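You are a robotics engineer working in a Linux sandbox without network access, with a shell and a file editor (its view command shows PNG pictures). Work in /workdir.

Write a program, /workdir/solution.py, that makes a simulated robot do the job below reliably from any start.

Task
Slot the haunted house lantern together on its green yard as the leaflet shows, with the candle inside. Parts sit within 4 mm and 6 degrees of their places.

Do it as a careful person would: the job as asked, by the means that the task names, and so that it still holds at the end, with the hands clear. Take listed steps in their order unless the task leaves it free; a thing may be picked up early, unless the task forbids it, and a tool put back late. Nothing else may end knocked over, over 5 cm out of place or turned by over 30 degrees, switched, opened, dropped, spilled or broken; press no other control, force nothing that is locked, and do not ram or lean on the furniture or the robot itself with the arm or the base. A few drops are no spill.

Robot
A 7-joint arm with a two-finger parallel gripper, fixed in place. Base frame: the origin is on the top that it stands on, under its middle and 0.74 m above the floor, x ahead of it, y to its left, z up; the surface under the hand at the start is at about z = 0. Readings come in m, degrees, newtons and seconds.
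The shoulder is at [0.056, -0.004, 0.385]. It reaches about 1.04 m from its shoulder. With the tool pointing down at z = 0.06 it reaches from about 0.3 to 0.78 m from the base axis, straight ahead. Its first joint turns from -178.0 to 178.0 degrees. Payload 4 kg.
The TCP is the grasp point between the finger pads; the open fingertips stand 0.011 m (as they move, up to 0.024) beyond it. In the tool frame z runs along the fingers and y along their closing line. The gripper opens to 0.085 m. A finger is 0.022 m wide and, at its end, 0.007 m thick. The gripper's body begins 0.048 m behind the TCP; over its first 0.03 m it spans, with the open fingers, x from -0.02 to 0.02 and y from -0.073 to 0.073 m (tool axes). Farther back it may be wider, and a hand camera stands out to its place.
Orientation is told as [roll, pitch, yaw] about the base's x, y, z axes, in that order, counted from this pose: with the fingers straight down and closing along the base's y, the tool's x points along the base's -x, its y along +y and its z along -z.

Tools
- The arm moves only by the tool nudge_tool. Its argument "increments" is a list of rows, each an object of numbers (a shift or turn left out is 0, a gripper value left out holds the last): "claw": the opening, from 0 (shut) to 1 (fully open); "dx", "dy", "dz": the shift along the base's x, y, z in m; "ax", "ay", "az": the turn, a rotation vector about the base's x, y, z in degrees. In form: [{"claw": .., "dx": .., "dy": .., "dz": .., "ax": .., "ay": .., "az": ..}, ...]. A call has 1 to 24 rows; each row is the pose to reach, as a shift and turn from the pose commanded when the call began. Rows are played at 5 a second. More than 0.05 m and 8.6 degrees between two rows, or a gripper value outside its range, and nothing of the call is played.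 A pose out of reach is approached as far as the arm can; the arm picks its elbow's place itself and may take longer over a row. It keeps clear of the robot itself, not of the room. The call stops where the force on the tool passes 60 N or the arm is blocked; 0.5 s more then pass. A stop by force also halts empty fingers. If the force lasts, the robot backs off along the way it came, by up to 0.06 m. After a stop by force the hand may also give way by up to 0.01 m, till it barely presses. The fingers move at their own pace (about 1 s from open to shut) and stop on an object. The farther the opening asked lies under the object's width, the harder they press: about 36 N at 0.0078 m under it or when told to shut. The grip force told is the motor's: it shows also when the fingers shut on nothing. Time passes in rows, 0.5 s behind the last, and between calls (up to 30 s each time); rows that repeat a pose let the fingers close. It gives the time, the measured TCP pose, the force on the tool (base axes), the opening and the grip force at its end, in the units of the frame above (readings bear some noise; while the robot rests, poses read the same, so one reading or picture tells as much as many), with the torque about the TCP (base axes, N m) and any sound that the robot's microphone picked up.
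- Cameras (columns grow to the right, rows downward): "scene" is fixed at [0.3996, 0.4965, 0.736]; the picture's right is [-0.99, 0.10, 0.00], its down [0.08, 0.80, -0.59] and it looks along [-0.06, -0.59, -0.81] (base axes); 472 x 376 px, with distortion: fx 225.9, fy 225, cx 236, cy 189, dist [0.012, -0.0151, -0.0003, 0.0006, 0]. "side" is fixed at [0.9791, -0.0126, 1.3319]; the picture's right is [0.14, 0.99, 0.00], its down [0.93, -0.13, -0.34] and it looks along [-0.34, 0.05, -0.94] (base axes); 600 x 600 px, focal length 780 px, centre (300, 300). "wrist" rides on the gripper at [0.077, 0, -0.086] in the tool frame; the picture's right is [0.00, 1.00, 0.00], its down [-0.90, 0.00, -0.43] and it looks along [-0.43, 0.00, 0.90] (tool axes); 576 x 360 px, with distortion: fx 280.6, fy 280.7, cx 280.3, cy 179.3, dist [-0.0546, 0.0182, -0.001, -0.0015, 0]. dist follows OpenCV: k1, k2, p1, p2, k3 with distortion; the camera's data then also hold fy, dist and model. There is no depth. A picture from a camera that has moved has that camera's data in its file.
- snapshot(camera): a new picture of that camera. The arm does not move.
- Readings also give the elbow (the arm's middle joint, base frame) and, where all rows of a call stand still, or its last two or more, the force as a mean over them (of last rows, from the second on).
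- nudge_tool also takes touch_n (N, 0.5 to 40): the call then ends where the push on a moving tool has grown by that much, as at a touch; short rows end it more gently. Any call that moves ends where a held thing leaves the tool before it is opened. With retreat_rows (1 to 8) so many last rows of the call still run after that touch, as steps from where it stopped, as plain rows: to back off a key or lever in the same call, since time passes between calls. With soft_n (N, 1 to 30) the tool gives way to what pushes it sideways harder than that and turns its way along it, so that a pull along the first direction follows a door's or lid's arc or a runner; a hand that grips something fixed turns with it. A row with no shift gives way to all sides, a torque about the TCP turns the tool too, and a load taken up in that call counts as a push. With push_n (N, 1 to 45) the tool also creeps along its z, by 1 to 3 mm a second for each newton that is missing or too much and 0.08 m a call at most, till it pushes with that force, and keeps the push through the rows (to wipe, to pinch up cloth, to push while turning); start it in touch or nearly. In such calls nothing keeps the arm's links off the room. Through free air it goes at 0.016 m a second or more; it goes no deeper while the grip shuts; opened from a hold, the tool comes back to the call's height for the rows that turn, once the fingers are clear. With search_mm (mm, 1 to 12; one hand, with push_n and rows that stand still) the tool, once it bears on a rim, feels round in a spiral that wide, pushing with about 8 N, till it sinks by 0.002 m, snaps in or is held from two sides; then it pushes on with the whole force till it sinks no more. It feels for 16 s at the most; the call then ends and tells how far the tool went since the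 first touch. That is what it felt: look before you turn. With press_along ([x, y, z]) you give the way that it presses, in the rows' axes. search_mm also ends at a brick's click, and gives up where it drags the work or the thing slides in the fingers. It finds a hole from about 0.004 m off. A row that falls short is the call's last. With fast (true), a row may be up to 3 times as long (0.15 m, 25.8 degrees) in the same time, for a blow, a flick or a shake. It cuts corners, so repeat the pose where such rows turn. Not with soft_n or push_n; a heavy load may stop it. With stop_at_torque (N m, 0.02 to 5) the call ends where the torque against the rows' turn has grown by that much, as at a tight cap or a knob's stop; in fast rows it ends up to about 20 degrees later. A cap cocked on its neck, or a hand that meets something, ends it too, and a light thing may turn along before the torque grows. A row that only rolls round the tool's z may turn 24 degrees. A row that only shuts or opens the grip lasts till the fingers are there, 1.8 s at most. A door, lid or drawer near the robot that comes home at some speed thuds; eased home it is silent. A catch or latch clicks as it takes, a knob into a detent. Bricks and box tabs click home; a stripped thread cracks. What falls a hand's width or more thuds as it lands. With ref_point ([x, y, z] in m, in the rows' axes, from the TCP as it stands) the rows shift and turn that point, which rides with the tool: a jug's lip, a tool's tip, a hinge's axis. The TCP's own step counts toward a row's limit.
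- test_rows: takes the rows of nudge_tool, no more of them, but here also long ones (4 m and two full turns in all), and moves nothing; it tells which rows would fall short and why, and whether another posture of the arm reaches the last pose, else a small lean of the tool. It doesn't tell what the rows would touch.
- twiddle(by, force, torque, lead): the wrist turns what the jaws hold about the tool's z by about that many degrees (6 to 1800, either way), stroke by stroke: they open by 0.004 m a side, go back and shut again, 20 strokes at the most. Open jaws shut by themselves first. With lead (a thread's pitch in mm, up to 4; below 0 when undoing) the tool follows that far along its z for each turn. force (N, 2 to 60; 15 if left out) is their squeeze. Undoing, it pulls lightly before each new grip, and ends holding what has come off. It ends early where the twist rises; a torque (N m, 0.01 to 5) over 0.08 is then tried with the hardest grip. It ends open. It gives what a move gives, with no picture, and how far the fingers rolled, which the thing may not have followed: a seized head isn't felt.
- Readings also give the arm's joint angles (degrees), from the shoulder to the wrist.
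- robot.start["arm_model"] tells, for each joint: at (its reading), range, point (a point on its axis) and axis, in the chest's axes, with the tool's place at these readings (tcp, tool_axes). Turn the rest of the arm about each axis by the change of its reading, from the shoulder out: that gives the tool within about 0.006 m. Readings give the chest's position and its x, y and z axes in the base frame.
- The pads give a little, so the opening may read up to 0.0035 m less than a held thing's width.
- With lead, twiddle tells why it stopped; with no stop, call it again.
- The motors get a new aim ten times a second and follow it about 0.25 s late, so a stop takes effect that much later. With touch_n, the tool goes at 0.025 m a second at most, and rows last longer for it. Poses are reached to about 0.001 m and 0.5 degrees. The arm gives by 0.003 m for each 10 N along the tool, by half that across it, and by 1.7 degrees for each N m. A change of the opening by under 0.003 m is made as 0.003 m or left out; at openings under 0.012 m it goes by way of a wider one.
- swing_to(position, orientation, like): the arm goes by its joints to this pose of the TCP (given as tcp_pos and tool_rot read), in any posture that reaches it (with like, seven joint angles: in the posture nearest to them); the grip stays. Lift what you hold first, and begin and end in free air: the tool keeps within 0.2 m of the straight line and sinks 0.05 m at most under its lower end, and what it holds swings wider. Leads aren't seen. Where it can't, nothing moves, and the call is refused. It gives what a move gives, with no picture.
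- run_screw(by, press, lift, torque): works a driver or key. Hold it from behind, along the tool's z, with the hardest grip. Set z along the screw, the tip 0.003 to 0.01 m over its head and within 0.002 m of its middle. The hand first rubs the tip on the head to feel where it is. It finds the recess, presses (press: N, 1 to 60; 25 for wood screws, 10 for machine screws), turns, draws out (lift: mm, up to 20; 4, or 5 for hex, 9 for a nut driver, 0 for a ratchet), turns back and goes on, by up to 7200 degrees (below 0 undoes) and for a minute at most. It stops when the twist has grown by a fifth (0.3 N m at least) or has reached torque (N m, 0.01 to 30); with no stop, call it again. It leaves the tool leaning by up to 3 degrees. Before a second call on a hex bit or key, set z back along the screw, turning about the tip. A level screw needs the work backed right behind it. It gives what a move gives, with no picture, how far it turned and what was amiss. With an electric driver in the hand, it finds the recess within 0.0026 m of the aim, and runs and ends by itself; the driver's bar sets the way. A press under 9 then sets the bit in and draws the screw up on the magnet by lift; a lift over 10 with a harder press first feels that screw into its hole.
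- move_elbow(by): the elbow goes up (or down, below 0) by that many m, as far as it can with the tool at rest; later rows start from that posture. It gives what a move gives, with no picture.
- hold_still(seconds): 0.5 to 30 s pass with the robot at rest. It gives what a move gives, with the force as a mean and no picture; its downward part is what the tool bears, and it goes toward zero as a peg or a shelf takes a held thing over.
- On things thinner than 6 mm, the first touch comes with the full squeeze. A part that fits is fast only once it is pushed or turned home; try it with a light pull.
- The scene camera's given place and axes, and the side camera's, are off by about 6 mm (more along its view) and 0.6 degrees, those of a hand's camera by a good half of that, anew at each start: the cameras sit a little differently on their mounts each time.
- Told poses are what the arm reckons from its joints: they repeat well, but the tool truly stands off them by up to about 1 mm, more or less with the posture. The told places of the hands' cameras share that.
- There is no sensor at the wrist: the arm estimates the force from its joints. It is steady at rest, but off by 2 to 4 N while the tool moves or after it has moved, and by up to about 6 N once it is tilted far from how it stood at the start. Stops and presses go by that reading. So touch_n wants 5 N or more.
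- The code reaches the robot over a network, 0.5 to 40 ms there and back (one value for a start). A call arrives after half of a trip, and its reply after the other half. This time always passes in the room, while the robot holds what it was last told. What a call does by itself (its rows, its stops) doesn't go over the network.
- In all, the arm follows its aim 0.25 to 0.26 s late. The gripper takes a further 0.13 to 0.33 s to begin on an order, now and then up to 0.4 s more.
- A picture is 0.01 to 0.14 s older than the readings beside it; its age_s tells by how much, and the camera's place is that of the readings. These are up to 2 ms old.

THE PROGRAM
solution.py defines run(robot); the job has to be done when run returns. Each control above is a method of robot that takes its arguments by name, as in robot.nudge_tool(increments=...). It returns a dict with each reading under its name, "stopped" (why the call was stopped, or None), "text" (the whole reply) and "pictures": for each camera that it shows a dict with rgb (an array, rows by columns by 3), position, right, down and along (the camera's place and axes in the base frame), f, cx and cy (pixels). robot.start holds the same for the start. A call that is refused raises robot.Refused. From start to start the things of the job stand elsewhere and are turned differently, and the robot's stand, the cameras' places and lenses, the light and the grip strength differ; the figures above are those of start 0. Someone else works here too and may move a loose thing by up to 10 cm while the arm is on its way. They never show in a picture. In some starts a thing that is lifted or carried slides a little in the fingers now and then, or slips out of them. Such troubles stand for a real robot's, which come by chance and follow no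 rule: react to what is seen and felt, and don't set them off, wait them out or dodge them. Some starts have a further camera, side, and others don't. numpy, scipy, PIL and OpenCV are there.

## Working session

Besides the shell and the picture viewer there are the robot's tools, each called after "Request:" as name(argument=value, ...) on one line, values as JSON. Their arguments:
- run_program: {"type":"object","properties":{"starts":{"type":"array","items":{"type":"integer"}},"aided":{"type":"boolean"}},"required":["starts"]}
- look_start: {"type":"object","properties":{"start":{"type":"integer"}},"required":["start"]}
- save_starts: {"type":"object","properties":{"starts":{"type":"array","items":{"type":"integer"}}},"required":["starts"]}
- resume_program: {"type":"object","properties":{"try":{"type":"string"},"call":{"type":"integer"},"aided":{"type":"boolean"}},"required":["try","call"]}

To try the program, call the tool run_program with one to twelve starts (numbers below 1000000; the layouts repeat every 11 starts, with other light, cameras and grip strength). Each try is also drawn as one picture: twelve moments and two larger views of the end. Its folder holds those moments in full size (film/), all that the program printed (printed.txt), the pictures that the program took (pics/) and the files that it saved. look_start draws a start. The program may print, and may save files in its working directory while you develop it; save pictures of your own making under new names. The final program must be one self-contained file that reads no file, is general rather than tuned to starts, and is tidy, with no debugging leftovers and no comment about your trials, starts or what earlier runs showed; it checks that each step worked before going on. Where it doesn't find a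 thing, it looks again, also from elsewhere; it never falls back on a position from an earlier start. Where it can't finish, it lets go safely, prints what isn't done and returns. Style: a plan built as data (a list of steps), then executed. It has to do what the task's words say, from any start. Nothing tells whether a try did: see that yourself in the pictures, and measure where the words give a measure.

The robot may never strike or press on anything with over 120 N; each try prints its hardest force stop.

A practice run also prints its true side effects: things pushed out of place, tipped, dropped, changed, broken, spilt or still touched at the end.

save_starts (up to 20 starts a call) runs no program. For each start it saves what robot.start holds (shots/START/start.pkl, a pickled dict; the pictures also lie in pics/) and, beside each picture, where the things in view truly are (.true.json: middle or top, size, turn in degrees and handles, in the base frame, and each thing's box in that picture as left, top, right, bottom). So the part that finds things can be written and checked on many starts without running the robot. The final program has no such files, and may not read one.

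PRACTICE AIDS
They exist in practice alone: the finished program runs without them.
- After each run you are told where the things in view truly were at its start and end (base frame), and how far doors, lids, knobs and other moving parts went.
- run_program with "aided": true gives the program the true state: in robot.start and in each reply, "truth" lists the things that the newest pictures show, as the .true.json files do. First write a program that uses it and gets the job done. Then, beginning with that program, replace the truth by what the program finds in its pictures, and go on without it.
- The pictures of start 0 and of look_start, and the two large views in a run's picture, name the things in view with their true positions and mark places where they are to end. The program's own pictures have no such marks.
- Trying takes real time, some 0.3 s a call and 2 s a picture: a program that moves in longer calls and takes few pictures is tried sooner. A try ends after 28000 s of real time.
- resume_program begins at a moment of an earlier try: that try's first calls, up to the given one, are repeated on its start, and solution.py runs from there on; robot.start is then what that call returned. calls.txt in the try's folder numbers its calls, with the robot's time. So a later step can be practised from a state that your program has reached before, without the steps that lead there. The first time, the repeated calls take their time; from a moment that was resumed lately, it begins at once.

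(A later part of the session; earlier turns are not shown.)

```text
  [252] nudge 1  t=414 p=[626.1   6.8  54.4] r=[0.0, 0.0, -135.4] F=[1.9, 1.0, 1.5] w=20.0 q=[-19  66 -38  79  47  51  12]  
  [253] nudge 5  t=416 p=[626.4   7.2 110.2] r=[0.0, 0.0, -135.4] F=[2.9, 0.5, -0.3] w=20.0 q=[-20  61 -40  79  43  56  14]  
  [254] nudge 10  t=418 p=[493.8  -9.  265.7] r=[0.0, 9.8, -135.4] F=[0.6, -0.4, 1.5] w=20.0 q=[-45  35 -58 107  31  49  20]  
  [255] snapshot wrist




























































































































































































































































































































































































































































































































































































































































































































































































































































































































































































































































































































































































































































































































































































































































































































































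end

start 13: the program ran to its end; ended at 428 s after 239 calls; force stops 0; side effects: none; picture: runs/008_start13/film.png
truly, at the start (base frame, m): lantern yard middle [0.41, 0.33, 0.011], turned 90.0 degrees; round-window wall middle [0.334, 0.12, 0.055], turned 89.0 degrees; narrow wall middle [0.331, 0.005, 0.055], turned 89.0 degrees; narrow wall middle [0.383, 0.664, 0.055], turned 83.0 degrees; door wall middle [0.398, 0.118, 0.055], turned 89.0 degrees; rooftop bat middle [0.462, 0.117, 0.035], turned 89.0 degrees; bare tree middle [0.318, 0.672, 0.069], turned 83.0 degrees; gravestone middle [0.448, 0.657, 0.036], turned 83.0 degrees; gravestone middle [0.459, 0.002, 0.036], turned 89.0 degrees; picket fence middle [0.395, 0.003, 0.034], turned 89.0 degrees; picket fence middle [0.526, 0.115, 0.034], turned 89.0 degrees; battery candle middle [0.474, 0.538, 0.05], turned 83.0 degrees; tower roof middle [0.341, 0.558, 0.06], turned 83.0 degrees; lantern parts board middle [0.429, 0.063, 0.01], turned 89.0 degrees
truly, at the end (base frame, m): lantern yard middle [0.41, 0.33, 0.011], turned 90.0 degrees; round-window wall middle [0.339, 0.33, 0.057], turned 90.0 degrees; narrow wall middle [0.375, 0.285, 0.057], turned 180.0 degrees; narrow wall middle [0.375, 0.375, 0.057], turned 0.0 degrees; door wall middle [0.411, 0.33, 0.057], turned 90.0 degrees; rooftop bat middle [0.375, 0.33, 0.194], turned 90.0 degrees; bare tree middle [0.37, 0.422, 0.071], turned -90.0 degrees; gravestone middle [0.425, 0.242, 0.038], turned 90.0 degrees; gravestone middle [0.36, 0.236, 0.038], turned 90.0 degrees; picket fence middle [0.488, 0.4, 0.036], turned 90.0 degrees; picket fence middle [0.488, 0.26, 0.036], turned 90.0 degrees; battery candle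 middle [0.376, 0.33, 0.036], turned 92.0 degrees; tower roof middle [0.375, 0.33, 0.139], turned 91.0 degrees; lantern parts board middle [0.429, 0.063, 0.01], turned 89.0 degrees; lantern leaflet middle [0.083, 0.383, 0.133], turned 104.0 degrees; lantern fittings board middle [0.407, 0.602, 0.01], turned 83.0 degrees
 p=[487.7 402.5  74.1] r=[-0.1, -0.1, -90.0] F=[0.1, 0.9, -0.6] w=6.1 q=[ 18  73 -57  73  62  65  10]  
  [233] snapshot wrist
recognise yard True [410.3 329.7  22.5  90.1] back=0.79 TRUE-est [ 0.3  0.3 -0.5] yaw -0.1 tilt 0 cpu=0.3
held fence shift [ 0. -0.  0. -0. -0. -0.] back=0.60 TRUE-est [ 0.8 -0.3 -0. ] yaw 0.0 tilt 0
  [234] nudge 2  t=420 p=[487.4 398.5  72.2] r=[0.4, -0.2, -89.5] F=[-0.5, 1.6, 1.9] w=6.1 q=[ 18  73 -56  74  63  65   9]  
  [235] nudge 10 {'touch_n': 12} t=422 p=[488.2 398.9  52.2] r=[0.0, -0.1, -89.5] F=[-0.9, 0.0, 12.0] w=6.1 q=[ 18  75 -55  74  63  63  10]  
  [236] nudge 1  t=424 p=[488.1 398.8  52.1] r=[-0.1, -0.1, -89.5] F=[0.0, 0.0, 2.7] w=19.9 q=[ 18  75 -55  74  63  63  10]  
  [237] nudge 5  t=425 p=[487.9 397.7 107.1] r=[-0.1, 0.0, -89.5] F=[0.3, -0.5, 0.6] w=19.9 q=[ 18  70 -57  74  59  67  11]  
  [238] nudge 10  t=428 p=[408.  300.2 272. ] r=[0.1, 10.1, -89.8] F=[-0.2, 1.3, 2.0] w=19.9 q=[ -8  49 -76 101  48  62   9]  
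  [239] snapshot wrist




























































































































































































































































































































































































































































































































































































































































































































































































































































































































































































































































































































































































































































































































































































































































































































































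end

start 14: the program ran to its end; ended at 413 s after 228 calls; force stops 0; side effects: none; picture: runs/008_start14/film.png
truly, at the start (base frame, m): lantern yard middle [0.476, -0.033, 0.011], turned 50.0 degrees; round-window wall middle [0.247, -0.106, 0.055], turned 44.0 degrees; narrow wall middle [0.165, -0.186, 0.055], turned 44.0 degrees; narrow wall middle [0.705, 0.237, 0.055], turned 48.0 degrees; door wall middle [0.292, -0.152, 0.055], turned 44.0 degrees; rooftop bat middle [0.337, -0.197, 0.035], turned 44.0 degrees; bare tree middle [0.656, 0.281, 0.069], turned 48.0 degrees; gravestone middle [0.754, 0.194, 0.036], turned 48.0 degrees; gravestone middle [0.254, -0.278, 0.036], turned 44.0 degrees; picket fence middle [0.21, -0.232, 0.034], turned 44.0 degrees; picket fence middle [0.381, -0.243, 0.034], turned 44.0 degrees; battery candle middle [0.707, 0.082, 0.05], turned 48.0 degrees; tower roof middle [0.609, 0.175, 0.06], turned 48.0 degrees; lantern fittings board middle [0.688, 0.173, 0.01], turned 48.0 degrees; lantern leaflet middle [0.276, 0.244, 0.133], turned 36.0 degrees
truly, at the end (base frame, m): lantern yard middle [0.476, -0.033, 0.011], turned 50.0 degrees; round-window wall middle [0.421, 0.013, 0.057], turned 50.0 degrees; narrow wall middle [0.42, -0.044, 0.057], turned 140.0 degrees; narrow wall middle [0.478, 0.024, 0.057], turned -40.0 degrees; door wall middle [0.477, -0.034, 0.057], turned 50.0 degrees; rooftop bat middle [0.45, -0.01, 0.194], turned 49.0 degrees; bare tree middle [0.505, 0.063, 0.071], turned -130.0 degrees; gravestone middle [0.43, -0.109, 0.038], turned 49.0 degrees; gravestone middle [0.377, -0.072, 0.038], turned 49.0 degrees; picket fence middle [0.58, -0.03, 0.036],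 turned 50.0 degrees; picket fence middle [0.49, -0.137, 0.036], turned 50.0 degrees; battery candle middle [0.45, -0.01, 0.036], turned 48.0 degrees; tower roof middle [0.45, -0.01, 0.139], turned 50.0 degrees; lantern parts board middle [0.276, -0.213, 0.01], turned 44.0 degrees; lantern leaflet middle [0.276, 0.244, 0.133], turned 36.0 degrees; lantern fittings board middle [0.688, 0.173, 0.01], turned 48.0 degrees
580.8 -30.6  75.6] r=[0.0, 0.1, -130.5] F=[-1.2, -0.7, 1.5] w=5.9 q=[-26  61 -39  90  48  48  16]  
  [222] snapshot wrist
recognise yard True [475.7 -33.4  21.7  49.6] back=0.66 TRUE-est [0.4 0.  0.3] yaw 0.4 tilt 0 cpu=0.4
held fence shift [ 0.  0.  0. -0.  0. -0.] back=0.66 TRUE-est [ 0.1  1.  -0.1] yaw 0.5 tilt 0
  [223] nudge 2  t=404 p=[581.  -30.5  74.5] r=[0.0, 0.1, -130.5] F=[-0.5, -0.8, 1.0] w=5.9 q=[-26  61 -39  90  48  47  16]  
  [224] nudge 10 {'touch_n': 12} t=407 p=[580.8 -30.5  54.5] r=[0.0, 0.0, -130.5] F=[-4.0, -1.0, 10.7] w=5.9 q=[-25  63 -38  90  50  45  15]  
  [225] nudge 1  t=408 p=[580.5 -30.3  54.4] r=[0.0, 0.0, -130.5] F=[-0.4, -0.9, 0.3] w=19.9 q=[-25  63 -38  90  49  45  15]  
  [226] nudge 5  t=410 p=[580.7 -30.7 109.6] r=[0.0, 0.1, -130.5] F=[-1.3, -0.6, -1.0] w=19.9 q=[-26  57 -41  90  45  50  18]  
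  [227] nudge 10  t=412 p=[452.6 -58.  268.2] r=[-0.1, 9.9, -130.4] F=[-1.8, -0.7, -0.8] w=19.9 q=[-58  33 -63 111  29  49  33]  
  [228] snapshot wrist




























































































































































































































































































































































































































































































































































































































































































































































































































































































































































































































































































































































































































































































































































































































































































































































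end
```

```bash
cd /workdir; ls; ls runs; cat build.sh; wc -l src/*.py dev/*.py; nproc; free -g
```

```text
build.sh
dev
pics
runs
shots
solution.py
src
start0
v
002_start1
003_start1
004_start1
005_start1
006_start1
007_start0
007_start2
007_start3
007_start4
008_start10
008_start11
008_start12
008_start13
008_start14
008_start5
008_start6
008_start7
008_start8
008_start9
#!/bin/bash
cd /workdir
if [ "$1" = final ]; then cat src/p*.py > solution.py; else cat src/p*.py dev/tail.py $1 > solution.py; fi
python3 -c "import ast;ast.parse(open('solution.py').read())" && wc -l solution.py
  223 src/p1_shapes.py
  106 src/p2_kit.py
  287 src/p3_vision.py
  139 src/p4_arm.py
  153 src/p5_room.py
  200 src/p6_job.py
   93 dev/base.py
   15 dev/cal1.py
   94 dev/cal2.py
   45 dev/ex2.py
   63 dev/ex3.py
   37 dev/fake.py
   17 dev/lay.py
   18 dev/lay2.py
   56 dev/lib.py
    7 dev/o2.py
   21 dev/outl.py
   11 dev/sheet.py
   20 dev/t1.py
    3 dev/t2.py
   31 dev/t3.py
   17 dev/t4.py
   11 dev/t5.py
   19 dev/t6.py
   15 dev/t7.py
   19 dev/t8.py
  104 dev/tail.py
   31 dev/tools.py
 1855 total
2
               total        used        free      shared  buff/cache   available
Mem:               3           0           3           0           0           3
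Swap:              0           0           0
```

```bash
cd /workdir; cat src/p1_shapes.py src/p2_kit.py
```

```text
"""Slots the haunted house lantern together on its yard, in the order of the leaflet.

All lengths are in millimetres and all angles in degrees; poses are 4 x 4 matrices.
Things are found by fitting the kit's shapes to the edges in the hand camera's pictures.
"""
import functools
import itertools
from collections import namedtuple

import cv2
import numpy as np
from scipy.spatial.transform import Rotation


# ---------------------------------------------------------------- poses

def at(x=0.0, y=0.0, z=0.0, yaw=0.0):
    pose = turned(0, 0, yaw)
    pose[:3, 3] = x, y, z
    return pose


def turned(ax=0.0, ay=0.0, az=0.0):
    pose = np.eye(4)
    pose[:3, :3] = Rotation.from_rotvec([ax, ay, az], degrees=True).as_matrix()
    return pose


def twisted(twist):
    """The pose for a shift (first three numbers) and a rotation vector (last three)."""
    return at(*twist[:3]) @ turned(*twist[3:])


def twist_of(pose):
    return np.r_[pose[:3, 3], Rotation.from_matrix(pose[:3, :3]).as_rotvec(degrees=True)]


def carry(pose, points):
    return np.asarray(points, float) @ pose[:3, :3].T + pose[:3, 3]


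def heading(pose):
    """The turn about the vertical, read off the y axis."""
    return np.degrees(np.arctan2(-pose[0, 1], pose[1, 1]))


def wrapped(angle, period=360.0):
    return (angle + period / 2) % period - period / 2


def unit(vectors):
    return vectors / np.maximum(np.linalg.norm(vectors, axis=-1, keepdims=True), 1e-9)


def norm(vector):
    return float(np.linalg.norm(vector))


inv = np.linalg.inv
DOWN = turned(0, 180, 0)


# ---------------------------------------------------------------- shapes

def rectangle(x, y, width, height):
    return np.array([(-1, -1), (1, -1), (1, 1), (-1, 1)]) * (width / 2, height / 2) + (x, y)


def arc(x, y, rx, ry, first=0, last=345, count=24):
    angles = np.radians(np.linspace(first, last, count))
    return np.c_[x + rx * np.cos(angles), y + ry * np.sin(angles)]


def rounded(width, height, radius):
    corners = rectangle(0, 0, width - 2 * radius, height - 2 * radius)
    return np.vstack([arc(x, y, radius, radius, 180 + 90 * i, 270 + 90 * i, 4) for i, (x, y) in enumerate(corners)])


def arch(x, half, foot, spring):
    return np.vstack([[(x - half, foot), (x + half, foot)], arc(x, spring, half, half, 0, 180, 7)])


def mirrored(half):
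    """A whole outline from its right half, given from the bottom to the top."""
    return np.array(half + [(-x, z) for x, z in half[::-1] if x], float)


class Solid:
    """An outline with holes, drawn out from low to high along one axis and shrinking to taper at the top."""
    GRAIN, RIM = 0.25, 30.0

    def __init__(self, colour, outline, low, high, holes=(), marks=(), axis="z", taper=(1, 1)):
        self.colour, self.low, self.high, self.taper = colour, low, high, np.array(taper, float)
        self.loops = [np.array(outline, float)] + [np.array(hole, float)[::-1] for hole in holes]
        self.marks = [np.array(mark, float) for mark in marks]
        self.frame = {"z": np.eye(4), "y": turned(90, 0, 0), "x": turned(0, 0, 90) @ turned(90, 0, 0)}[axis]
        self.corner = self.loops[0].min(0) - self.RIM
        ends = carry(self.frame, [np.r_[self.loops[0].min(0), low], np.r_[self.loops[0].max(0), high]])
        self.box = np.array([ends.min(0), ends.max(0)])

    def field(self):
        width, height = ((self.loops[0].max(0) + self.RIM - self.corner) / self.GRAIN).astype(int) + 1
        mask = np.zeros((height, width), np.uint8)
        cv2.fillPoly(mask, [np.round((loop - self.corner) / self.GRAIN).astype(np.int32) for loop in self.loops], 1)
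        outside, inside = (cv2.distanceTransform(m, cv2.DIST_L2, 5) for m in (1 - mask, mask))
        return (outside - np.maximum(inside - 1, 0)) * self.GRAIN

    def scale(self, level):
        share = np.clip((np.asarray(level) - self.low) / (self.high - self.low), 0, 1)
        return 1 + share[..., None] * (self.taper - 1)

    def distance(self, points):
        """How far the points are from the solid, roughly; below zero inside it."""
        local = points @ self.frame[:3, :3]
        scale = self.scale(local[..., 2])
        cell = (local[..., :2] / scale - self.corner) / self.GRAIN
        near = np.clip(np.round(cell), 0, np.array(self.field.shape[::-1]) - 1).astype(int)
        beyond = np.maximum(np.linalg.norm(cell - near, axis=-1) - 1, 0) * self.GRAIN
        across = (self.field[near[..., 1], near[..., 0]] + beyond) * scale.min(-1) * (1 if self.taper[0] == 1 else 0.7)
        along = np.maximum(self.low - local[..., 2], local[..., 2] - self.high)
        return np.where((across > 0) & (along > 0), np.hypot(across, along), np.maximum(across, along))

    def lifted(self, loop, level):
        return np.c_[loop * self.scale(level), np.full(len(loop), level)]

    def edges(self, spacing):
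        """Rows of point, direction and the normals of the two faces that meet there."""
        up, lines = np.array([0.0, 0.0, 1.0]), []
        for loop in self.loops:
            foot, head = self.lifted(loop, self.low), self.lifted(loop, self.high)
            sides = unit(np.cross(np.roll(foot, -1, 0) - foot, head - foot))
            for i in range(len(loop)):
                after = (i + 1) % len(loop)
                lines += [(foot[i], foot[after], sides[i], -up), (head[i], head[after], sides[i], up)]
                if np.cross(sides[i - 1], sides[i])[2] > 0:
                    lines.append((foot[i], head[i], sides[i - 1], sides[i]))
        for mark in self.marks:
            ring = np.c_[mark, np.full(len(mark), self.high)]
            lines += [(a, b, up, up) for a, b in zip(ring, np.roll(ring, -1, 0))]
        rows = []
        for a, b, one, other in lines:
            count = max(int(round(norm(b - a) / spacing)), 2 if norm(b - a) > 5.5 else 1)
            rows += [(a + (b - a) * (i + 1) / (count + 1), unit(b - a), one, other) for i in range(count)]
        return np.array(rows) @ self.frame[:3, :3].T

    def skin(self, spacing):
        """Points all over the surface."""
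        low, high = self.loops[0].min(0), self.loops[0].max(0)
        grid = np.array(list(itertools.product(*(np.arange(a + min(spacing, b - a) / 2, b, spacing)
                                                 for a, b in zip(low, high)))))
        cell = np.round((grid - self.corner) / self.GRAIN).astype(int)
        grid = grid[self.field[cell[:, 1], cell[:, 0]] < 0]
        rim = np.vstack([np.linspace(a, b, int(norm(b - a) / spacing) + 1, endpoint=False)
                         for a, b in zip(self.loops[0], np.roll(self.loops[0], -1, 0))])
        levels = np.linspace(self.low, self.high, int((self.high - self.low) / spacing) + 2)
        points = [self.lifted(grid, self.low), self.lifted(grid, self.high)] + [self.lifted(rim, z) for z in levels]
        return carry(self.frame, np.vstack(points))


class Shape:
    """A rigid thing made of solids."""

    def __init__(self, solids, spacing=2.5):
        self.solids, self.spacing = solids, spacing
        boxes = np.vstack([solid.box for solid in solids])
        self.box = np.array([boxes.min(0), boxes.max(0)])

    def edges(self):
        return np.vstack([solid.edges(self.spacing) for solid in self.solids])

    def skin(self):
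        return np.vstack([solid.skin(7.0) for solid in self.solids])

    def distance(self, points):
        return np.min([solid.distance(points) for solid in self.solids], 0)

    def hides(self, eye, points, margin=-0.4):
        """Which of the points the shape hides from the eye, both given in the shape's frame."""
        hidden, rays = np.zeros(len(points), bool), points - eye
        rays = np.where(np.abs(rays) < 1e-6, 1e-6, rays)
        for solid in self.solids:
            ends = (solid.box[:, None] + np.array([-margin, margin])[:, None, None] - eye) / rays
            enter, leave = np.maximum(ends.min(0).max(1), 0), np.minimum(ends.max(0).min(1), 1)
            hit = np.flatnonzero((enter < leave) & ~hidden)
            if len(hit):
                shares = np.linspace(enter[hit], leave[hit], 18)[1:-1]
                hidden[hit] = (solid.distance(eye + shares[..., None] * rays[hit]) < margin).any(0)
        return hidden


def block(colour, xs, ys, zs):
    return Solid(colour, rectangle(np.mean(xs), np.mean(ys), xs[1] - xs[0], ys[1] - ys[0]), *zs)


def fingertip(opening):
    """How far the fingertips stand beyond the TCP."""
    return float(np.sqrt(57 ** 2 - (opening / 2 - 5.5) ** 2)) - 33


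@functools.cache
def hand_shape(opening):
    """The gripper in the tool frame, for a whole number of millimetres between the pads."""
    half, tip, share = opening / 2, fingertip(opening), opening / 85
    linkage = [(half + 1, tip - 40), (7, -56), (7, -96), (42, -96), (62 + 9 * share, -76 - 17 * share),
               (62 + 9 * share, -64 - 16 * share), (half + 31, tip - 43), (half + 15, tip - 36)]
    solids = [block("black", (-20, 20), (-30, 30), (-105, -49)),
              Solid("black", arc(0, 0, 38, 38, 0, 330, 12), -170, -104),
              Solid("white", arc(0, 0, 46, 46, 0, 330, 12), -260, -170),
              block("black", (-55, -30), (-17, 17), (-121, -85))]
    for side in (1, -1):
        solids += [block("black", (-11, 11), sorted((side * half, side * (half + 7))), (tip - 38, tip)),
                   block("black", (-9, 9), sorted((side * (half + 7), side * (half + 14))), (tip - 40, tip - 5)),
                   Solid("black", [(side * y, z) for y, z in linkage[::side]], -17, 17, axis="x")]
    return Shape(solids)


CAMERA_HOUSING = Shape([block("black", (63, 99), (-22, 22), (-117, -82)),
                        block("black", (37, 63), (-6, 6), (-127, -105)),
                        block("white", (37, 83), (-45, 45), (-168, -137))])


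# ---------------------------------------------------------------- the kit

THICK, TAB, PLAY = 6.0, 15.0, 0.7

# shape: in a frame whose origin lies on the face that the part rests on when it is seated
# sink: how far it reaches below that face; grip: the height at which the pads take it; width: between the pads
Kind = namedtuple("Kind", "shape sink grip width flat")


def plate(colour, outline, tab, grip, holes=()):
    solids = [Solid(colour, outline, -THICK / 2, THICK / 2, holes, axis="y"),
              Solid("wood", mirrored([(tab / 2 - 1.2, -TAB), (tab / 2, 1.2 - TAB), (tab / 2, 0)]),
                    -THICK / 2, THICK / 2, axis="y")]
    return Kind(Shape(solids), TAB, grip, THICK, True)


def slot(x, y, tab, yaw=0):
    return rectangle(x, y, *(tab + PLAY, THICK + PLAY)[::-1 if yaw else 1])


KINDS = {
    "round-window wall": plate("purple", rectangle(0, 42.5, 96, 85), 60, 75, [arc(0, 52, 14, 14)]),
    "door wall": plate("purple", rectangle(0, 42.5, 96, 85), 60, 75,
                       [arch(0, 11, 7, 39), arch(-29, 8, 45, 67), arch(29, 8, 45, 67)]),
    "narrow wall": plate("purple", rectangle(0, 42.5, 64, 85), 40, 75,
                         [rectangle(x, z, 9.5, 12) for x in (-6.25, 6.25) for z in (45, 60)]),
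    "bat": plate("black", mirrored([(8.5, 0), (6, 15), (13, 22), (20, 17), (26, 26), (36, 22), (32, 38), (20, 45),
                                    (13, 35), (7, 34), (5.5, 44), (2.5, 39)]), 12, 30),
    "tree": plate("black", mirrored([(12, 0), (7, 25), (7.5, 32), (23, 49), (28.7, 74), (25.5, 76), (16, 55), (6.5, 45),
                                     (5.5, 66), (14.5, 81), (17, 101), (13.5, 102), (9, 86), (4, 77), (2, 113),
                                     (0, 114)]), 18, 85),
    "gravestone": plate("grey", arch(0, 17, 0, 29), 24, 30),
    "fence": plate("white", mirrored([(39, 0), (39, 7), (36, 7), (36, 20), (39, 20), (39, 26), (36, 26), (36, 34),
                                      (31.5, 43), (27, 34), (27, 26), (15, 26), (15, 34), (10.5, 43), (6, 34),
                                      (6, 26)]), 50, 28, [rectangle(x, 13.5, 12, 13) for x in (-21, 0, 21)]),
    "candle": Kind(Shape([Solid("cream", arc(0, 0, 18, 18, 0, 352.5, 48), -12, 28),
                          Solid("flame", arc(0, 0, 3, 3, 0, 315, 8), 28, 48, taper=(0.3, 0.3))]), 12, 21, 36, False),
    "roof": Kind(Shape([Solid("black", rectangle(0, 0, 82, 64), -8, 0),
                        Solid("black", rectangle(0, 0, 112, 94), 0, 40, taper=(0.25, 0.3)),
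                        Solid("orange", rectangle(0, 0, 28, 28), 40, 72, marks=[slot(0, 0, 12)])]), 8, 63, 28, False),
}
CHIMNEY_TOP = 72.0

YARD_TOP, BOARD_TOP, WALL_HEIGHT = 22.0, 20.0, 85.0
YARD_SLOTS = [(0, 71, 60), (0, -1, 60), (-45, 35, 40, 90), (45, 35, 40, 90), (92, 40, 18), (-94, 50, 24),
              (-88, -15, 24), (-70, -78, 50), (70, -78, 50)]
YARD_STONES = [arc(x, y, 14, 9) for x, y in ((0, -20), (4, -41), (-2, -62), (1, -83))]
YARD = Shape([Solid("green", rounded(250, 190, 11), -YARD_TOP, 0,
                    marks=[slot(*s) for s in YARD_SLOTS] + [arc(0, 35, 18.6, 18.6, 0, 350, 36)] + YARD_STONES)], 4.0)

# How the kit comes: the kind, place and tab of what each board holds.
PACKING = {
    "parts board": [("round-window wall", 54.5, 96.5, 60), ("narrow wall", -60.5, 96.5, 40),
                    ("door wall", 54.5, 32.5, 60), ("fence", -60.5, 32.5, 50), ("bat", 54.5, -31.5, 12),
                    ("gravestone", -60.5, -31.5, 24), ("fence", 54.5, -95.5, 50)],
    "fittings board": [("tree", 59.3, 96.5, 18), ("narrow wall", 59.3, 30.5, 40), ("gravestone", 59.3, -34.5, 24),
                       ("candle", -55.3, -74.5, None), ("roof", -50.7, 60.3, None)],
}
BOARDS = {name: Shape([Solid("wood", rounded(229, 259, 6), -BOARD_TOP, 0,
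                             marks=[slot(x, y, tab) for _, x, y, tab in items if tab])], 4.0)
          for name, items in PACKING.items()}

# The leaflet's steps: which kind of part goes onto what, and where.
Step = namedtuple("Step", "number kind onto x y z yaw needs")
PLAN = [
    Step(2, "candle", "yard", 0, 35, 0, 0, ()),
    Step(3, "round-window wall", "yard", 0, 71, 0, 0, ()),
    Step(4, "narrow wall", "yard", -45, 35, 0, 90, ()),
    Step(4, "narrow wall", "yard", 45, 35, 0, 90, ()),
    Step(5, "door wall", "yard", 0, -1, 0, 0, ()),
    Step(6, "roof", "yard", 0, 35, WALL_HEIGHT, 0, (2, 3, 4, 5)),
    Step(7, "bat", "roof", 0, 0, CHIMNEY_TOP, 0, (6,)),
    Step(8, "tree", "yard", 92, 40, 0, 0, ()),
    Step(9, "gravestone", "yard", -94, 50, 0, 0, ()),
    Step(9, "gravestone", "yard", -88, -15, 0, 0, ()),
    Step(10, "fence", "yard", -70, -78, 0, 0, ()),
    Step(10, "fence", "yard", 70, -78, 0, 0, ()),
]


class Body:
    """A thing in the room. Its place is told relative to what it rides on, if anything."""

    def __init__(self, name, shape, local=None, parent=None):
        self.name, self.shape, self.local, self.parent = name, shape, local, parent

    @property
    def known(self):
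        return self.local is not None and (self.parent is None or self.parent.known)

    @property
    def pose(self):
        return self.local if self.parent is None else self.parent.pose @ self.local

    @pose.setter
    def pose(self, pose):
        self.local = pose if self.parent is None else inv(self.parent.pose) @ pose

    def ride(self, parent):
        pose, self.parent = self.pose, parent
        self.pose = pose

    def rides_on(self, other):
        return self is other or (self.parent is not None and self.parent.rides_on(other))
```

```bash
cd /workdir; cat src/p3_vision.py
```

```text
# ---------------------------------------------------------------- pictures

DIRECTIONS = 8
# For each paint: its shares of red, green and blue, how far they may be off, and its range of brightness.
PAINTS = {
    "green": ((0.32, 0.46, 0.22), 0.08, 25, 130), "wood": ((0.39, 0.34, 0.27), 0.05, 50, 170),
    "purple": ((0.34, 0.19, 0.47), 0.13, 15, 110), "orange": ((0.57, 0.29, 0.14), 0.14, 25, 140),
    "black": ((0.35, 0.32, 0.33), 0.16, -10, 48), "grey": ((0.35, 0.33, 0.32), 0.08, 40, 100),
    "white": ((0.35, 0.33, 0.32), 0.08, 75, 300), "cream": ((0.37, 0.34, 0.29), 0.08, 75, 300),
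    "flame": ((0.45, 0.34, 0.21), 0.12, 50, 220),
}
Outline = namedtuple("Outline", "points pixels normals lines")


def told_pose(picture):
    pose = np.eye(4)
    pose[:3, :3] = Rotation.from_matrix(np.array([picture[k] for k in ("right", "down", "along")]).T).as_matrix()
    pose[:3, 3] = 1000 * np.asarray(picture["position"])
    return pose


def sample(image, pixels, how=cv2.INTER_LINEAR):
    """The image's values at a two-dimensional array of pixels; zero outside it."""
    return cv2.remap(image, np.ascontiguousarray(pixels, np.float32), None, how)


def ramp(value, low, high):
    return np.clip((value - low) / (high - low), 0, 1)


def balanced(rgb):
    """The picture with its greys made neutral and of a set brightness."""
    flat, gain = cv2.blur(rgb, (5, 5))[::4, ::4].reshape(-1, 3), np.ones(3)
    flat = flat[flat.mean(1) > 0.3 * np.percentile(flat.mean(1), 90)]
    level = np.percentile(flat.mean(1), 80)
    for spread in (0.25, 0.12):
        greys = flat[np.ptp(flat * gain, axis=1) < spread * (flat * gain).max(1)]
        if len(greys) > 200:
            gain = np.median(greys, 0).mean() / np.median(greys, 0)
    return (rgb * gain * 120 / max(level, 10)).astype(np.float32)


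class Image:
    """Colours and edges, of a picture or of its projection onto a level."""

    def __init__(self, rgb, grain=None):
        self.rgb, self.size = rgb, np.array(rgb.shape[1::-1])
        channels = rgb @ np.float32([[0.33, 0.7, -0.35], [0.34, -0.7, -0.35], [0.33, 0.0, 0.7]])
        smooth = cv2.GaussianBlur(channels, (0, 0), 0.6)
        self.slope = [cv2.Scharr(smooth, cv2.CV_32F, *order, scale=1 / 32) for order in ((1, 0), (0, 1))]
        self.grain = grain or max(float(np.percentile(np.linalg.norm(self.slope[0], axis=2), 40)), 0.3)

    def strength(self, contrast):
        return ramp(contrast, 1.6 * self.grain, 3 * self.grain + 3)

    def edge_map(self, direction):
        """How surely each pixel lies on an edge whose normal has that direction."""
        angle = direction * np.pi / DIRECTIONS
        c, s = np.float32(np.cos(angle)), np.float32(np.sin(angle))
        across = np.linalg.norm(c * self.slope[0] + s * self.slope[1], axis=2)
        along = np.linalg.norm(c * self.slope[1] - s * self.slope[0], axis=2)
        peak = across / np.maximum(cv2.dilate(across, np.ones((3, 3), np.uint8)), 1e-3)
        return (self.strength(across - 0.7 * along) * ramp(peak, 0.45, 0.95)).astype(np.float32)

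    def edge_maps(self):
        return np.array([self.edge_map(direction) for direction in range(DIRECTIONS)])

    def likeness(self, colour):
        """How much each pixel looks like that paint."""
        shares, tolerance, dim, bright = PAINTS[colour]
        level = np.maximum(self.rgb.mean(2), 1)
        off = np.linalg.norm(self.rgb / (3 * level[..., None]) - np.float32(shares), axis=2)
        return ramp(tolerance - off, 0, tolerance / 2) * ramp(np.minimum(level - dim, bright - level), -8, 8)


class View(Image):
    """A picture with the camera that took it and, for the hand camera, the hand that stands in it."""

    def __init__(self, picture, mount=None, tool=None, opening=0):
        super().__init__(balanced(np.asarray(picture["rgb"], np.float32)[..., :3]))
        self.focal = np.array([picture["f"], picture.get("fy", picture["f"])])
        self.centre = np.array([picture["cx"], picture["cy"]])
        self.lens = np.asarray(picture.get("dist", np.zeros(5)), float)
        self.mount, self.tool, self.told = mount, tool, told_pose(picture)
        self.hand = None if tool is None else Body("hand", hand_shape(int(round(opening))), tool)

    @property
    def camera(self):
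        return self.told if self.tool is None else self.tool @ self.mount.pose

    def project(self, points):
        local = carry(inv(self.camera), points)
        x, y = np.moveaxis(np.clip(local[..., :2] / np.maximum(local[..., 2:], 1e-3), -1.6, 1.6), -1, 0)
        k1, k2, p1, p2, k3 = self.lens
        r2 = x * x + y * y
        gain = 1 + r2 * (k1 + r2 * (k2 + r2 * k3))
        bent = [x * gain + 2 * p1 * x * y + p2 * (r2 + 2 * x * x), y * gain + p1 * (r2 + 2 * y * y) + 2 * p2 * x * y]
        return np.where(local[..., 2:] > 5, np.stack(bent, -1) * self.focal + self.centre, -99)

    def shows(self, points, bodies=(), fingers=1.5):
        """Which points lie in the picture, hidden neither by the hand nor by the bodies."""
        pixels, eye = self.project(points), self.camera[:3, 3]
        seen = ((pixels > 4) & (pixels < self.size - 5)).all(1)
        for body, margin in [(body, -0.4) for body in bodies] + ([(self.hand, fingers)] if self.hand else []):
            back = inv(body.pose)
            seen[seen] = ~body.shape.hides(carry(back, eye), carry(back, points[seen]), margin)
        return seen

    def outline(self, group, bodies, fingers=1.5):
        """The points on the group's edges that this picture should show."""
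        rows = np.vstack([body.shape.edges @ body.pose[:3, :3].T + np.outer([1, 0, 0, 0], body.pose[:3, 3])
                          for body in group])
        rays = unit(self.camera[:3, 3] - rows[:, 0])
        one, other = ((rows[:, i] * rays).sum(1) for i in (2, 3))
        bend = (rows[:, 2] * rows[:, 3]).sum(1)
        crease = (np.minimum(one, other) > 0.2) & ((bend < 0.6) | (bend > 0.99999))
        rows = rows[((one * other < 0) | crease) & (np.abs((rows[:, 1] * rays).sum(1)) < 0.985)]
        rows = rows[self.shows(rows[:, 0], bodies, fingers)]
        pixels = self.project(rows[:, 0])
        along = unit(self.project(rows[:, 0] + 0.2 * rows[:, 1]) - pixels)
        return Outline(rows[:, 0], pixels, along[:, ::-1] * (1, -1), rows[:, 1])

    def rates(self, points, frame):
        """How the points' pixels move for each part of a twist of the frame that they ride on."""
        steps = [frame @ twisted(0.05 * axis) @ inv(frame) for axis in np.eye(6)]
        return np.stack([self.project(carry(step, points)) - self.project(points) for step in steps], -1) / 0.05

    def flattened(self, xs, ys, level):
        """The picture as it would lie on that level, over a grid of places."""
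        places = np.stack(np.broadcast_arrays(xs, ys[:, None], level), -1)
        shrink = (xs[1] - xs[0]) * self.focal[0] / norm(places.mean((0, 1)) - self.camera[:3, 3])
        smooth = cv2.GaussianBlur(self.rgb, (0, 0), max(0.4 * shrink, 0.3))
        pixels = self.project(places)
        inside = ((pixels > 0) & (pixels < self.size - 1)).all(-1)
        inside = cv2.erode(inside.astype(np.uint8), np.ones((5, 5), np.uint8))
        return Image(sample(smooth, pixels), self.grain), inside

    def measure(self, pixels, normals, reach):
        """For each pixel the offset, along its normal, of the likeliest edge within reach, and its strength."""
        steps = np.arange(-reach - 0.5, reach + 0.51, 0.25)
        spots = pixels[:, None] + normals[:, None] * steps[:, None]
        gx, gy = (sample(slope, spots, cv2.INTER_CUBIC) for slope in self.slope)
        nx, ny = normals.T[..., None, None]
        across, along = np.linalg.norm(gx * nx + gy * ny, axis=2), np.linalg.norm(gy * nx - gx * ny, axis=2)
        before, middle, after = across[:, :-4], across[:, 2:-2], across[:, 4:]
        peaks = (middle >= across[:, 1:-3]) & (middle >= across[:, 3:-1]) & (middle > np.maximum(before, after))
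        contrast = np.where(peaks, np.maximum(middle - 0.7 * along[:, 2:-2], 0), 0)
        best = (np.sqrt(contrast) / (1 + (steps[2:-2] / reach) ** 2)).argmax(1)
        a, b, c, found = (values[np.arange(len(best)), best] for values in (before, middle, after, contrast))
        fine = np.clip(0.25 * (c - a) / np.maximum(2 * b - a - c, 1e-3), -0.25, 0.25)
        return steps[2:-2][best] + fine, self.strength(found)

    def support(self, group, bodies, fingers=1.5):
        """The share of the group's outline that the picture bears out, in the direction where that is least."""
        line = self.outline(group, bodies, fingers)
        if len(line.points) < 12:
            return 0.0
        offsets, strength = self.measure(line.pixels, line.normals, 1.5)
        borne = (strength > 0.25) & (np.abs(offsets) < 1.1)
        angles = np.arange(DIRECTIONS) * np.pi / DIRECTIONS
        weights = (line.normals @ np.array([np.cos(angles), np.sin(angles)])) ** 2 + 0.02
        return float(np.min(borne @ weights / weights.sum(0)))


# ---------------------------------------------------------------- fitting shapes to pictures

def riders(body, bodies):
    return [other for other in bodies if other.rides_on(body)]


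def direction_bins(normals):
    return np.round(np.arctan2(normals[..., 1], normals[..., 0]) / np.pi * DIRECTIONS).astype(int) % DIRECTIONS


def align(view, body, bodies, spans, pivot=np.eye(4), fingers=1.5):
    """Moves the body to its best match among the twists within the spans, tried about the pivot."""
    line = view.outline(riders(body, bodies), bodies, fingers)
    if len(line.points) < 8:
        return
    pick = np.unique(np.linspace(0, len(line.points) - 1, 400).astype(int))
    rates, bins = view.rates(line.points[pick], body.pose @ pivot), direction_bins(line.normals[pick])
    speed = np.sqrt(np.mean(np.einsum("ni,nik->nk", line.normals[pick], rates) ** 2, 0))
    counts = np.where(np.array(spans) > 0, np.maximum(np.ceil(np.array(spans) * speed / 1.2), 1), 0)
    while np.prod(2 * counts + 1) > 20000:
        counts[counts.argmax()] -= 1
    grid = np.array(list(itertools.product(*(np.linspace(-s, s, 2 * int(n) + 1) for s, n in zip(spans, counts)))))
    scores = []
    for twists in np.array_split(grid, len(grid) // 2000 + 1):
        spots = np.round(line.pixels[pick] + np.einsum("nik,gk->gni", rates, twists)).astype(int)
        spots = np.clip(spots, 0, view.size - 1)
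        scores.append(view.edge_maps[bins, spots[..., 1], spots[..., 0]].mean(1))
    cost = 0.02 * ((grid / np.maximum(spans, 1e-6)) ** 2).sum(1)
    body.pose = body.pose @ pivot @ twisted(grid[(np.concatenate(scores) - cost).argmax()]) @ inv(pivot)


def refine(views, body, bodies, leeway, prior=None, pivot=np.eye(4), fingers=1.5, mount=None,
           reaches=(3, 2, 1.5, 1.5)):
    """Fits the body's pose to the edges in the views, and the camera's mount with it if one is given.

    The leeway says how far each part of a twist about the pivot may be expected to stray from the prior pose.
    """
    prior = body.pose if prior is None else prior
    stiffness = 1 / np.r_[leeway, [10, 10, 20, 1, 1, 1] if mount else [1e-4] * 6] ** 2
    first_mount = mount.pose if mount else None
    for reach in reaches:
        rates, offsets, weights = [np.zeros((0, 12))], [np.zeros(0)], [np.zeros(0)]
        for view in views:
            line = view.outline(riders(body, bodies), bodies, fingers)
            if not len(line.points):
                continue
            moves = [view.rates(line.points, body.pose @ pivot), -view.rates(line.points, view.camera)]
            offset, strength = view.measure(line.pixels, line.normals, reach)
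            rates.append(np.einsum("ni,nik->nk", line.normals, np.concatenate(moves, -1)))
            offsets.append(offset)
            weights.append(strength)
        rates, offsets, weights = np.vstack(rates), np.concatenate(offsets), np.concatenate(weights)
        strayed = np.r_[twist_of(inv(prior @ pivot) @ body.pose @ pivot),
                        twist_of(inv(first_mount) @ mount.pose) if mount else np.zeros(6)]
        step = np.zeros(12)
        for scale in reach * np.array([0.7, 0.5, 0.35, 0.25]):
            weight = weights / (1 + ((offsets - rates @ step) / scale) ** 2) / 0.6 ** 2
            step = np.linalg.solve((rates.T * weight) @ rates + np.diag(stiffness),
                                   rates.T @ (weight * offsets) - stiffness * strayed)
        body.pose = body.pose @ pivot @ twisted(step[:6]) @ inv(pivot)
        if mount:
            mount.pose = mount.pose @ twisted(step[6:])



def thinned(rows, count):
    return rows[np.unique(np.linspace(0, len(rows) - 1, count).astype(int))] if len(rows) else rows


def signature(group):
    """What the group shows from above: sets of points, each with its paint or with the normals of its edges."""
    painted, rims = {}, []
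    for body in group:
        for solid in body.shape.solids:
            points = carry(body.pose, solid.skin(7.0))
            if body.shape.box[1, 2] == 0:
                points = points[points[:, 2] > points[:, 2].max() - 1]
            if body.shape.box[1, 2] == 0 or solid.colour != "wood" or len(group) == 1:
                painted.setdefault(solid.colour, []).append(points)
        rows = body.shape.edges @ body.pose[:3, :3].T + np.outer([1, 0, 0, 0], body.pose[:3, 3])
        rims.append(rows[(np.abs(rows[:, 1, 2]) < 0.2) & (rows[:, 2:, 2].max(1) > 0.6)])
    rims = thinned(np.vstack(rims), 220)
    return {colour: thinned(np.vstack(points), 40) for colour, points in painted.items()}, rims


def sweep(views, body, bodies, centre, radius, cell, count=4):
    """The likeliest poses of the body within the radius of the centre, at its present height and tilt."""
    paints, rims = signature(riders(body, bodies))
    origin = body.pose[:3, 3] * (1, 1, 0)
    extent = max(np.linalg.norm((points - origin)[:, :2], axis=1).max() for points in [rims[:, 0], *paints.values()])
    inner, border = int(radius / cell), int(extent / cell) + 2
    xs, ys = (centre[i] + cell * np.arange(-inner - border, inner + border + 1) for i in (0, 1))

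    @functools.cache
    def flattened(level):
        return [view.flattened(xs, ys, body.pose[2, 3] + level) for view in views]

    @functools.cache
    def evidence(level, cue):
        maps = [inside * (image.likeness(cue) if cue in PAINTS else image.edge_map(cue))
                for image, inside in flattened(level)]
        return cv2.GaussianBlur(np.mean(maps, 0).astype(np.float32), (0, 0), 0.7)

    def votes(points, cues, yaw):
        cells = np.round(carry(at(yaw=yaw), points - origin)[:, :2] / cell).astype(int) + border
        levels = np.round((points[:, 2] - body.pose[2, 3]) / (2 * cell)) * 2 * cell
        return sum(evidence(level, cue)[j:j + 2 * inner + 1, i:i + 2 * inner + 1]
                   for (i, j), level, cue in zip(cells, levels, cues)) / len(points)

    peaks = []
    for yaw in np.linspace(0, 360, int(np.clip(4 * extent / cell, 36, 120)), endpoint=False):
        normals = carry(at(yaw=yaw + 90), rims[:, 1])
        score = votes(rims[:, 0], direction_bins(normals), yaw)
        score += 0.6 * np.mean([votes(points, [colour] * len(points), yaw) for colour, points in paints.items()], 0)
        row, column = np.unravel_index(score.argmax(), score.shape)
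        peaks.append((score.max(), at(xs[border + column], ys[border + row], 0, yaw) @ at(*-origin) @ body.pose))
    best = []
    for score, pose in sorted(peaks, key=lambda peak: -peak[0]):
        if all(norm(twist_of(inv(pose) @ other)) > 20 for _, other in best):
            best.append((score, pose))
    return best[:count]
```

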